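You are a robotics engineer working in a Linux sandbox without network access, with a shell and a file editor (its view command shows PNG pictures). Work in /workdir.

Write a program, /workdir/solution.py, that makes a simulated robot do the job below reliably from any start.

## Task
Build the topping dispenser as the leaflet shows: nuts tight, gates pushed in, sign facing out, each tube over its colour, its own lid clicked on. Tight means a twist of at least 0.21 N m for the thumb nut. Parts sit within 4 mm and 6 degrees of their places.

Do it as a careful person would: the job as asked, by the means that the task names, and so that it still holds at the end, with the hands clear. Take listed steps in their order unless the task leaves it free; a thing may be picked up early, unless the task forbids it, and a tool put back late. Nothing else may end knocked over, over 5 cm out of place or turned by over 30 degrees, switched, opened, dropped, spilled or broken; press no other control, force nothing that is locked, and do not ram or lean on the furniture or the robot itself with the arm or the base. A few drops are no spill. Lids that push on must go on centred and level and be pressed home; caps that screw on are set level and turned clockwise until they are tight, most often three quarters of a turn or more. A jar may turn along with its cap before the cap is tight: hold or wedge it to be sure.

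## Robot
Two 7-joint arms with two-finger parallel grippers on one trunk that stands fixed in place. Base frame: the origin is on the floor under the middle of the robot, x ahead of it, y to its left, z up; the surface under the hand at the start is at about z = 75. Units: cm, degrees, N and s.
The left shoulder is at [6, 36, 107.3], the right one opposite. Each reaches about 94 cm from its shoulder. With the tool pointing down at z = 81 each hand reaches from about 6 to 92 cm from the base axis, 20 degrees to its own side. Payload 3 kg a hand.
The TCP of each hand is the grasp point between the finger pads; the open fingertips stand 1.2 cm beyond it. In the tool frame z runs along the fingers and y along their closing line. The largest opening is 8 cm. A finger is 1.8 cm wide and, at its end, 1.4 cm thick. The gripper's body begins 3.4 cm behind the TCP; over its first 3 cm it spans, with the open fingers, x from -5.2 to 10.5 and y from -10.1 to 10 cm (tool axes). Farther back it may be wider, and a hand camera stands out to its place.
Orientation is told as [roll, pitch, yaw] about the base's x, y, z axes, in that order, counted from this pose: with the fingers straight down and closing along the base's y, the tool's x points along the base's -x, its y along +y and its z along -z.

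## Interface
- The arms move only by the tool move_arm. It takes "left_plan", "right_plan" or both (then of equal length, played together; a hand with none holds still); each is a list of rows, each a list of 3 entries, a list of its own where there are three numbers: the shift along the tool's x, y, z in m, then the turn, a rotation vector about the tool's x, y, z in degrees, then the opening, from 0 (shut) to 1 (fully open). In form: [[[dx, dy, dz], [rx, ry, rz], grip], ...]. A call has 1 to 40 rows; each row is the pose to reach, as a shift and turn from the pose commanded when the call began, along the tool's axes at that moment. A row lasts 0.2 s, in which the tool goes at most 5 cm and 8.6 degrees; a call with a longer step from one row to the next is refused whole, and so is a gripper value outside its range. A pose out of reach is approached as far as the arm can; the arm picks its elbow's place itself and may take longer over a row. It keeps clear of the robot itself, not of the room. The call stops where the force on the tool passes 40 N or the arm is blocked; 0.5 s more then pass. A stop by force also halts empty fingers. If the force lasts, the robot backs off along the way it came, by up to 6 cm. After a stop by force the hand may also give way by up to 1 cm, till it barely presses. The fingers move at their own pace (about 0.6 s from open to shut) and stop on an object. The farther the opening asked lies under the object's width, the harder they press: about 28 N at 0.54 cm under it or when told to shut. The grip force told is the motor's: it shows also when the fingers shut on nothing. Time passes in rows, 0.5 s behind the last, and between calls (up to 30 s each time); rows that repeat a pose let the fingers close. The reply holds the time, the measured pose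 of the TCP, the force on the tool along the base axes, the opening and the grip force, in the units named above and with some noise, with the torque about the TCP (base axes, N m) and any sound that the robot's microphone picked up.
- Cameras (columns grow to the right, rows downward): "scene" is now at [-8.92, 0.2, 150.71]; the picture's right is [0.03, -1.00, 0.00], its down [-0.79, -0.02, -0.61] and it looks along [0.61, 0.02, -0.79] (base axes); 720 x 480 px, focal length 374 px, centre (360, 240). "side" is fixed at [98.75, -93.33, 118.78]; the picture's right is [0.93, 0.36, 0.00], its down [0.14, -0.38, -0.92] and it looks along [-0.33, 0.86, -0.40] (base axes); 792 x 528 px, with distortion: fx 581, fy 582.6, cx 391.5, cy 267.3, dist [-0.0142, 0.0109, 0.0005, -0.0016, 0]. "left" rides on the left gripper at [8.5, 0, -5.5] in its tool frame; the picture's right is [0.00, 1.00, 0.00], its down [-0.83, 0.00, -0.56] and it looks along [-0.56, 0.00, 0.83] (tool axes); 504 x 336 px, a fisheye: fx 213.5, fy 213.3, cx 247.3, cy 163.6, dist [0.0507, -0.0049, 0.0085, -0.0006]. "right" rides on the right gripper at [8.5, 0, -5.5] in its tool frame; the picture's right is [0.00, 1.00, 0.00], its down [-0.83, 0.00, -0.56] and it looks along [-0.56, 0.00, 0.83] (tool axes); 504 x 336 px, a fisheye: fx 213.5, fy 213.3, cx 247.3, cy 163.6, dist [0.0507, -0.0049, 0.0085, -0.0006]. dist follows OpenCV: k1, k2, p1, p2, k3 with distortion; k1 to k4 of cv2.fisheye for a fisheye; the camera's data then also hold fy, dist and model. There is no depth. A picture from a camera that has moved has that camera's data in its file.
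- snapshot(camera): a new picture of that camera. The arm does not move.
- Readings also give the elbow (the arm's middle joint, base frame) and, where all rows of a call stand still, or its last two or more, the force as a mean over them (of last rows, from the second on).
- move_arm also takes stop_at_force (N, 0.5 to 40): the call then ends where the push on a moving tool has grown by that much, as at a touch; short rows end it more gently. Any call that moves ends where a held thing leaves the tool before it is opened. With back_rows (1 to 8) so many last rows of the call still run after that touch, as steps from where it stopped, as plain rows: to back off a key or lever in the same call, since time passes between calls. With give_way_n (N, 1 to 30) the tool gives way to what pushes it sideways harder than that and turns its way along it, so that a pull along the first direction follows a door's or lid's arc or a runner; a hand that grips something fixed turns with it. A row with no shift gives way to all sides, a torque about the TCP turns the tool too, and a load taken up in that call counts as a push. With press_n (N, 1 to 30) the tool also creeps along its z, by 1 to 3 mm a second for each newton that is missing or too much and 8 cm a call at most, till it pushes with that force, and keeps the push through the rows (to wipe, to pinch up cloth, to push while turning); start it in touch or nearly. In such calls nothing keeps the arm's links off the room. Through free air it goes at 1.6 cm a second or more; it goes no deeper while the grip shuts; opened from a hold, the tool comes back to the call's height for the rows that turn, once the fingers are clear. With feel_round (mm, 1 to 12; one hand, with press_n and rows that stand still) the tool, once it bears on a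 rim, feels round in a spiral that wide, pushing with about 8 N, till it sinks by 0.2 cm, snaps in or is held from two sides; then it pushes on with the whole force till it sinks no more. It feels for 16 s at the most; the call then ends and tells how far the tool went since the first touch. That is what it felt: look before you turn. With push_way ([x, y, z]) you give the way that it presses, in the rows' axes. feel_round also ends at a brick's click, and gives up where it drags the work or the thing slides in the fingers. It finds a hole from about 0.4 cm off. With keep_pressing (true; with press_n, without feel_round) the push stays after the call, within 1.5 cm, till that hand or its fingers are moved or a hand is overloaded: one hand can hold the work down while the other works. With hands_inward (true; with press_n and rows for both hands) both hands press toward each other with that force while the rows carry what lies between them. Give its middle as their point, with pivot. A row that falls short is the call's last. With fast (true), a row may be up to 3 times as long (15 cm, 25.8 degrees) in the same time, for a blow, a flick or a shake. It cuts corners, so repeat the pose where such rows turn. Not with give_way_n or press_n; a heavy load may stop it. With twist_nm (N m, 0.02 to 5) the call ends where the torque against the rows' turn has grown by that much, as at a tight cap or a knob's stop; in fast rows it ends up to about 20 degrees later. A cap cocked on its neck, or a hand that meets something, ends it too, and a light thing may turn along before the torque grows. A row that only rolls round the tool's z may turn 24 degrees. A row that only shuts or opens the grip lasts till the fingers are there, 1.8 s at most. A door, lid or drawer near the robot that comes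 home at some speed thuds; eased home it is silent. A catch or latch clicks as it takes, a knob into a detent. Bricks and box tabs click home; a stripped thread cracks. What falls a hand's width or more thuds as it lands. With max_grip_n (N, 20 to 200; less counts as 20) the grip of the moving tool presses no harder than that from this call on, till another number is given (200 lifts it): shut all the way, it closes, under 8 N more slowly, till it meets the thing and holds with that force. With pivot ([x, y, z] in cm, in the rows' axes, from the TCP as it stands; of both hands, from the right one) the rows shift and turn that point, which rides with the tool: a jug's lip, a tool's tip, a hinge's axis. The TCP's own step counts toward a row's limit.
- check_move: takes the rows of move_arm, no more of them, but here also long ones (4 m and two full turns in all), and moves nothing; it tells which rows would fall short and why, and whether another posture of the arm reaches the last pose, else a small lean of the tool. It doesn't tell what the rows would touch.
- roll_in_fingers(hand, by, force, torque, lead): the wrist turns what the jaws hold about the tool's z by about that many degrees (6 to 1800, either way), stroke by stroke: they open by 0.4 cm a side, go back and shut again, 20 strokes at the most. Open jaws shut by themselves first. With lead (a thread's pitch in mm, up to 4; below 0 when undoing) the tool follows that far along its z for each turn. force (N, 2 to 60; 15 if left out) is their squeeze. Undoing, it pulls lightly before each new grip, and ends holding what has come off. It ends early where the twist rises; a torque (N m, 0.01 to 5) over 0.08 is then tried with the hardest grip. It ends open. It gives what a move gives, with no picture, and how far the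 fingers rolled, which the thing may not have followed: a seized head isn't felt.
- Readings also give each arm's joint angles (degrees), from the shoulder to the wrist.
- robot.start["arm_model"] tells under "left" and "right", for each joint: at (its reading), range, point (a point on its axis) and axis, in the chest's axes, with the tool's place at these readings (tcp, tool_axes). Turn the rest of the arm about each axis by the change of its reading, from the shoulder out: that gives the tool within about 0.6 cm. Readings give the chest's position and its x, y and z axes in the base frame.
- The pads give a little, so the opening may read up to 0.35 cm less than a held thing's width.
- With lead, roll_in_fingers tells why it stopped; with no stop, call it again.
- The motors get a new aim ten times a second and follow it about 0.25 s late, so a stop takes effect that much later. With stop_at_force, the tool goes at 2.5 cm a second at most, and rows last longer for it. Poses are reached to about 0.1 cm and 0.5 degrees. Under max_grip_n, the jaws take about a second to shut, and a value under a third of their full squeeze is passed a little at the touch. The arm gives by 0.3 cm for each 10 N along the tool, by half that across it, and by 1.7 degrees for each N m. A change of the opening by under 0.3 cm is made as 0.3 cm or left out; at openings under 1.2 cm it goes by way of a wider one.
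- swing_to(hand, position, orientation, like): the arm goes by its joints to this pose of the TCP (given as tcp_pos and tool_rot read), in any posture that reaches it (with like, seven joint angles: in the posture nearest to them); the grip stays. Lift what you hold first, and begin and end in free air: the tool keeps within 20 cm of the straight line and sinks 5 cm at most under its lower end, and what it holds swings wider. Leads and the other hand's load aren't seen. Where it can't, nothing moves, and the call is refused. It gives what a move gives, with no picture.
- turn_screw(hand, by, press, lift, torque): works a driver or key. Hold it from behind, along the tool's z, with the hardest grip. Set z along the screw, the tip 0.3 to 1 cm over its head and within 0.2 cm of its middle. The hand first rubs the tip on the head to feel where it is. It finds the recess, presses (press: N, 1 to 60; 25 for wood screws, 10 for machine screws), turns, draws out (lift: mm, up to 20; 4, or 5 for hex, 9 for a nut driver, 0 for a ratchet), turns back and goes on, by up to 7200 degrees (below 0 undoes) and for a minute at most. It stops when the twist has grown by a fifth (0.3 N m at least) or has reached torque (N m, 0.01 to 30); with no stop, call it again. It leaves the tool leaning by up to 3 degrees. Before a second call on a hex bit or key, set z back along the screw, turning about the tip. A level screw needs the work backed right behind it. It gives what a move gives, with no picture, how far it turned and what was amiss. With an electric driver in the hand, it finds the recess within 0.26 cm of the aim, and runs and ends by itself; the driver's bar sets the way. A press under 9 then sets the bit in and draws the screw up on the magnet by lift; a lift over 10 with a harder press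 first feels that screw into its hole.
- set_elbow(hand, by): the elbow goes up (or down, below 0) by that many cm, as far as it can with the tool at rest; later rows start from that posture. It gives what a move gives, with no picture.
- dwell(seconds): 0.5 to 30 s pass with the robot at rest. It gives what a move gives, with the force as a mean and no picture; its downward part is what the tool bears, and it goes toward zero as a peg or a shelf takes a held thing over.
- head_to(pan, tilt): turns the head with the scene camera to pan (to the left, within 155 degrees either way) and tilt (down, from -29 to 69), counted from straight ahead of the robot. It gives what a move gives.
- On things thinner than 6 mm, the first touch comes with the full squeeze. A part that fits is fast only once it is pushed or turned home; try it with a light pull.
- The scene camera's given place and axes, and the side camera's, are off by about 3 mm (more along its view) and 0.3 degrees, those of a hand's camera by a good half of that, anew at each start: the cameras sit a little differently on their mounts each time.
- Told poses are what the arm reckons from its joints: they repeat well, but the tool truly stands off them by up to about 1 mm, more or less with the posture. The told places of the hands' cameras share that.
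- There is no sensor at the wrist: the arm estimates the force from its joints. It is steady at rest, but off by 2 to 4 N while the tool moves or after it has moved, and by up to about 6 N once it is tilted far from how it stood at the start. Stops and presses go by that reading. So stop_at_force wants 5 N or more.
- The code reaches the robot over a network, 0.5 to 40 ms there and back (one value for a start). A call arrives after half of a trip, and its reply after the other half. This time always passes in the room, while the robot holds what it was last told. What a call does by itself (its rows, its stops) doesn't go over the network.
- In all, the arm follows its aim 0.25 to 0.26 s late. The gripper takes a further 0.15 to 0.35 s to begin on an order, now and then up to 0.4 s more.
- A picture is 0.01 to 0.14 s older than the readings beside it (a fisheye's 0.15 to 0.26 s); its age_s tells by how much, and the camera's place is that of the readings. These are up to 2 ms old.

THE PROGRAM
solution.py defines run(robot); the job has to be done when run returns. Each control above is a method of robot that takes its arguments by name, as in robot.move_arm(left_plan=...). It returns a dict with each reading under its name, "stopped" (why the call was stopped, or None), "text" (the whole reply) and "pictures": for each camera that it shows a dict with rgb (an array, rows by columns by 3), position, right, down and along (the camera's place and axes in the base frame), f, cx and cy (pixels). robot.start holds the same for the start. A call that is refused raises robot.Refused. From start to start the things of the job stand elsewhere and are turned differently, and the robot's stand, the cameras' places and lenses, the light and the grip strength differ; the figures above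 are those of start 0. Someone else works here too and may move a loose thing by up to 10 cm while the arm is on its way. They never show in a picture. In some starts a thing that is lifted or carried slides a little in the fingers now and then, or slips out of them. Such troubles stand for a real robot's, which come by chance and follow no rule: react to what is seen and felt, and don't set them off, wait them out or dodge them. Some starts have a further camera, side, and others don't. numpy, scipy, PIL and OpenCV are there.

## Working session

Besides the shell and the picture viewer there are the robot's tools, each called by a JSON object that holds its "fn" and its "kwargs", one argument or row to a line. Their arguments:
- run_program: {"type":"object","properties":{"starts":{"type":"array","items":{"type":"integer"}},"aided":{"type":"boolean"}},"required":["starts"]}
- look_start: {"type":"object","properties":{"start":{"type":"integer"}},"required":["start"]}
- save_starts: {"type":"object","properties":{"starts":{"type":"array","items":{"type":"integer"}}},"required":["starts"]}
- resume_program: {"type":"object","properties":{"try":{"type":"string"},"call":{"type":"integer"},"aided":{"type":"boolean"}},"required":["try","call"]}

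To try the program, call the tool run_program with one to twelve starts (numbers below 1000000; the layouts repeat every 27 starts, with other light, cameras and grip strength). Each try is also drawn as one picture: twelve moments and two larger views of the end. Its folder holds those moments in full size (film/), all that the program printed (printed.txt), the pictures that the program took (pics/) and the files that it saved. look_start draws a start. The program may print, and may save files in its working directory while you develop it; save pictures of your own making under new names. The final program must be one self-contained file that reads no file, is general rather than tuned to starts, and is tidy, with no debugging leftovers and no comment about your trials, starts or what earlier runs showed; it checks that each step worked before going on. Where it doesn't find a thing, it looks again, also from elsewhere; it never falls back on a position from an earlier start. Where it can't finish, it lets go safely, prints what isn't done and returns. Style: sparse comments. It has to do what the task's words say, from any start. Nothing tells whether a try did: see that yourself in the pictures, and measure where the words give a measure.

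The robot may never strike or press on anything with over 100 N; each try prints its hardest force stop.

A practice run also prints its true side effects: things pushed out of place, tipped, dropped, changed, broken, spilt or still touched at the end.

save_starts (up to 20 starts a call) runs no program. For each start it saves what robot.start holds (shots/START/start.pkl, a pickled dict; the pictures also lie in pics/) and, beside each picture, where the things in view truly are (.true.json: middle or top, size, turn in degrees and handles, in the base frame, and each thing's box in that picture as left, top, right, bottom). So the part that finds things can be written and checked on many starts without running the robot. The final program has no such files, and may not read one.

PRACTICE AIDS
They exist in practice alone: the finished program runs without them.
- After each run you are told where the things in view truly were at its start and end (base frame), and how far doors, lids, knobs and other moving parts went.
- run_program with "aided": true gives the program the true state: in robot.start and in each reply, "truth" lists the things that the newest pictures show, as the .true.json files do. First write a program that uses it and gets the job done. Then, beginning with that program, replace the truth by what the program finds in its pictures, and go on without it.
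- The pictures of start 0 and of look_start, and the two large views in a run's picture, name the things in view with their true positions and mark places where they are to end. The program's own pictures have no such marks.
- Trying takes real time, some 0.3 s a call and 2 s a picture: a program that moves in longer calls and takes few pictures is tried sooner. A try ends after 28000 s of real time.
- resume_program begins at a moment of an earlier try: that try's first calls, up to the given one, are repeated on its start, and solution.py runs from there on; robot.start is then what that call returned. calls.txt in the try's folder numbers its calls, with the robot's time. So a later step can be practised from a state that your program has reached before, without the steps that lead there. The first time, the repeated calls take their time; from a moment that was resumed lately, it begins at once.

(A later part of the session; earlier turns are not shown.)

View /workdir/runs/051_start199/film.png

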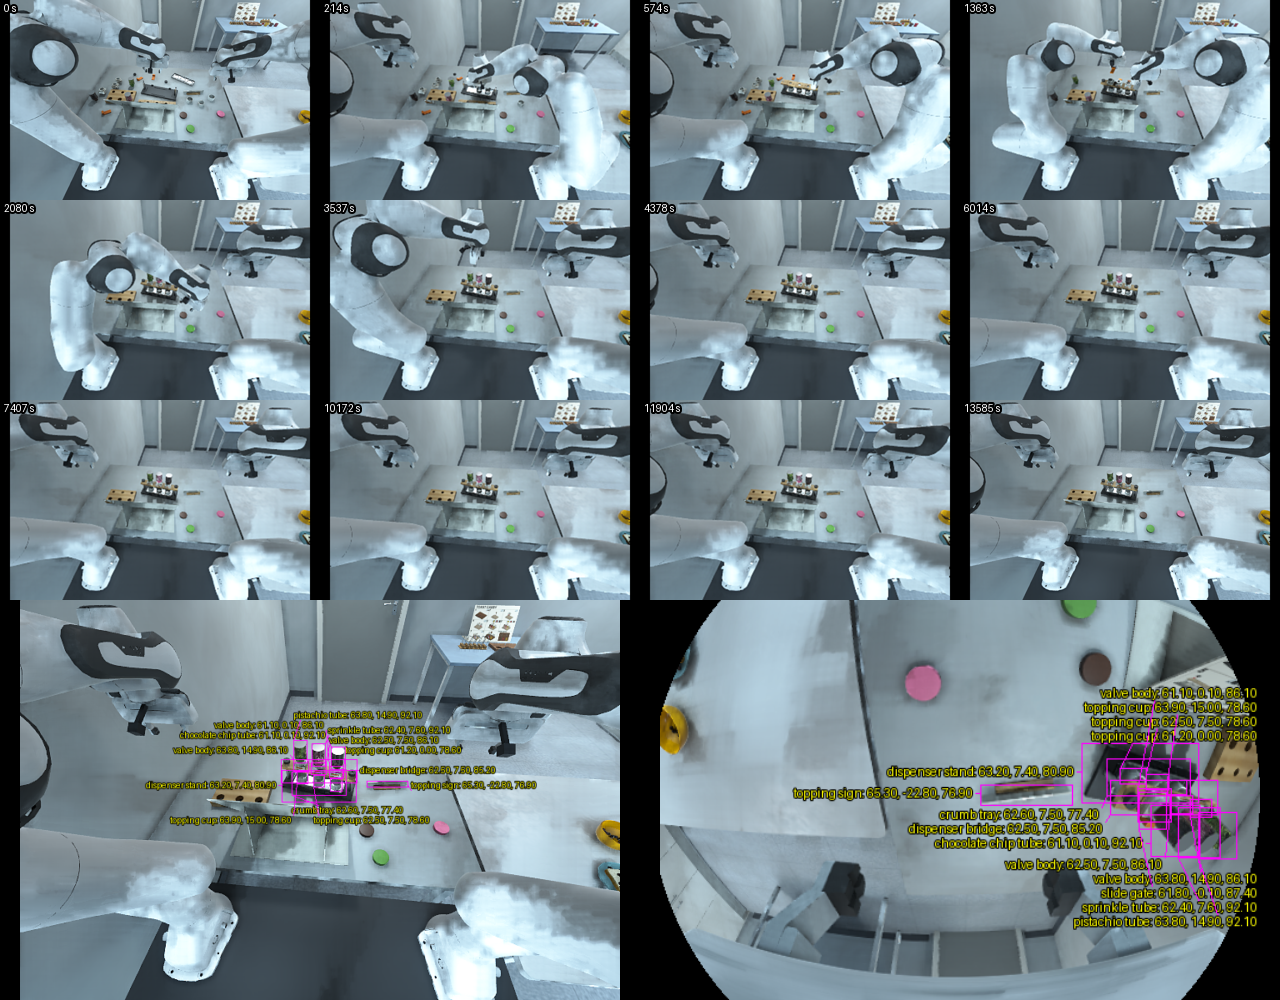

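```bash
cd /workdir && cmp solution.py runs/051_start205/solution.py && echo "solution.py is the version that ran" && timeout 30 python - <<'EOF'
import cv2,glob,numpy as np
tiles=[]
for d in sorted(glob.glob('runs/051_*')):
    im=cv2.imread(sorted(glob.glob(d+'/film/*.png'))[-1]); h,w=im.shape[:2]
    t=cv2.resize(im[int(.26*h):int(.68*h),int(.3*w):int(.74*w)],(520,330),interpolation=cv2.INTER_CUBIC)
    cv2.putText(t,d[-3:],(6,24),0,.8,(0,255,255),2); tiles.append(t)
cv2.imwrite('/tmp/ends_051.png',np.vstack([np.hstack(tiles[i:i+3]) for i in range(0,12,3)]))
EOF
```

```text
solution.py is the version that ran
```

View /tmp/ends_051.png

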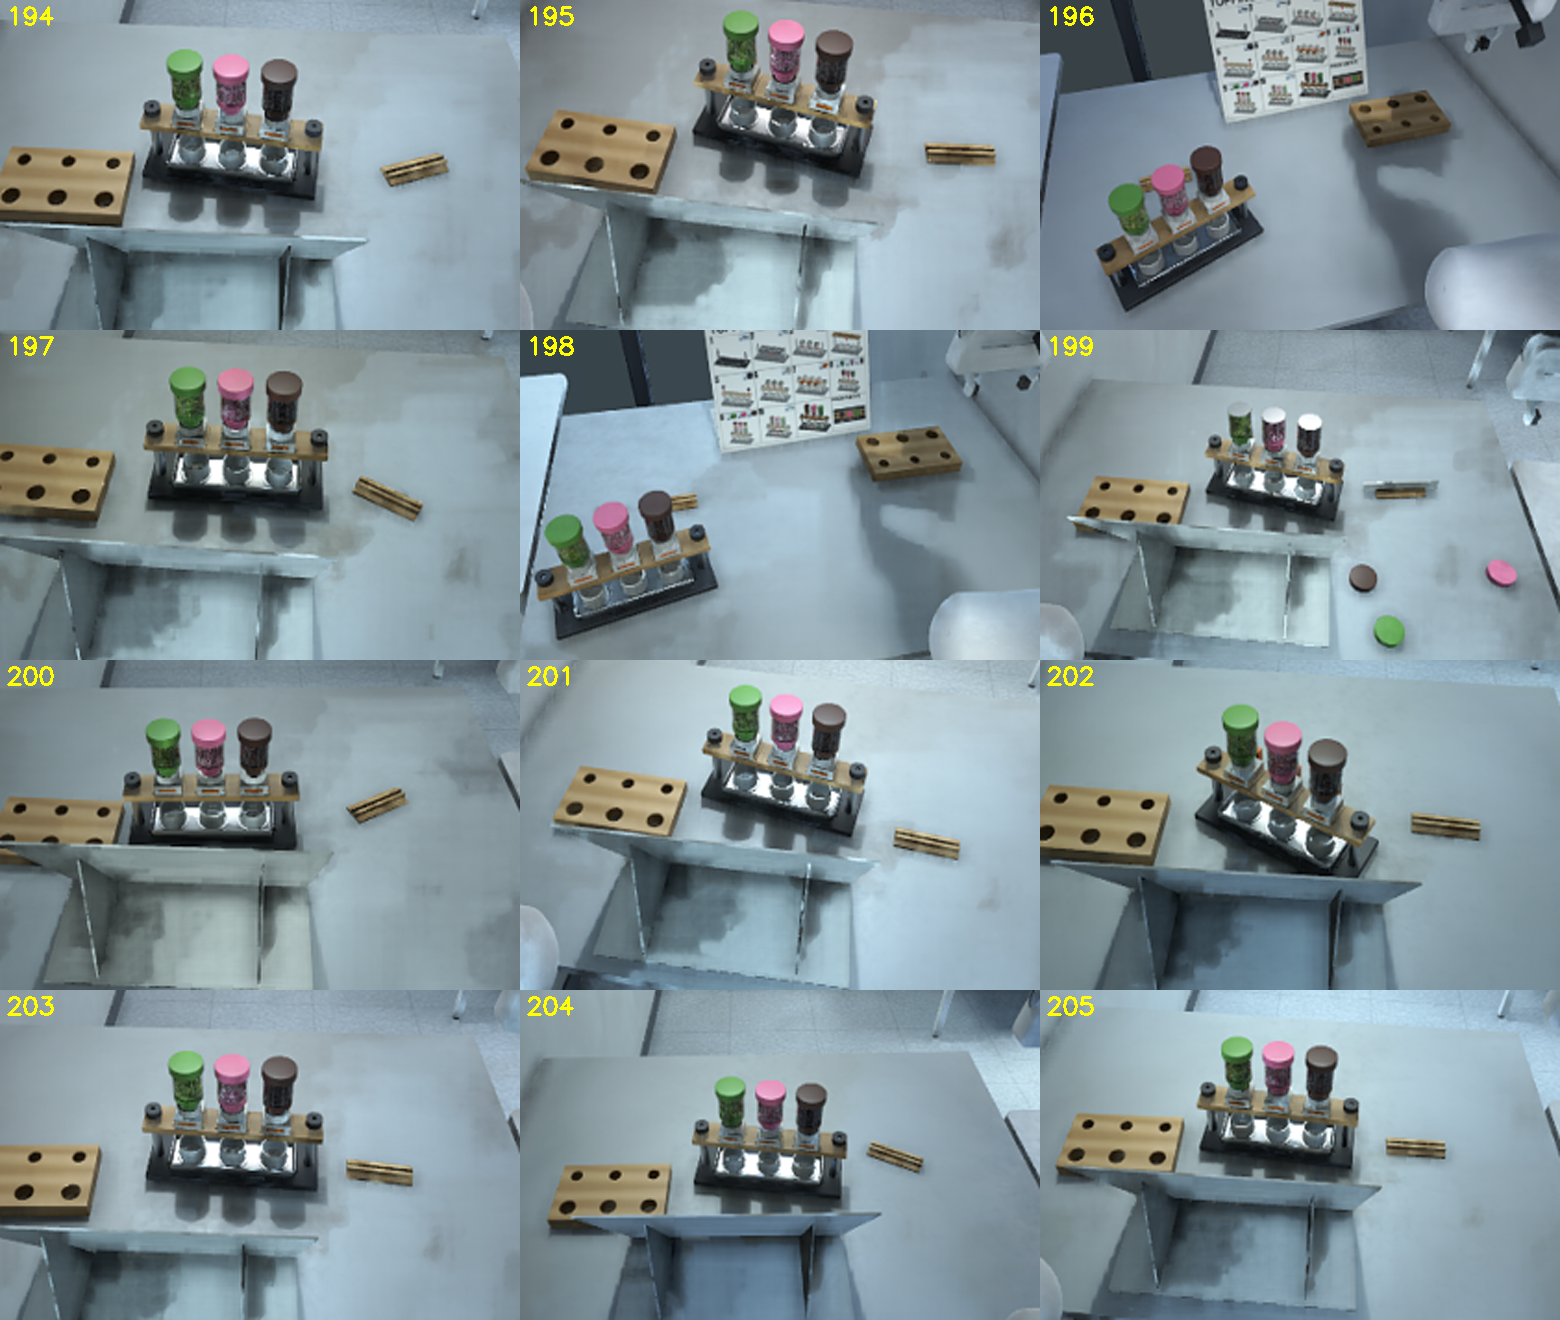

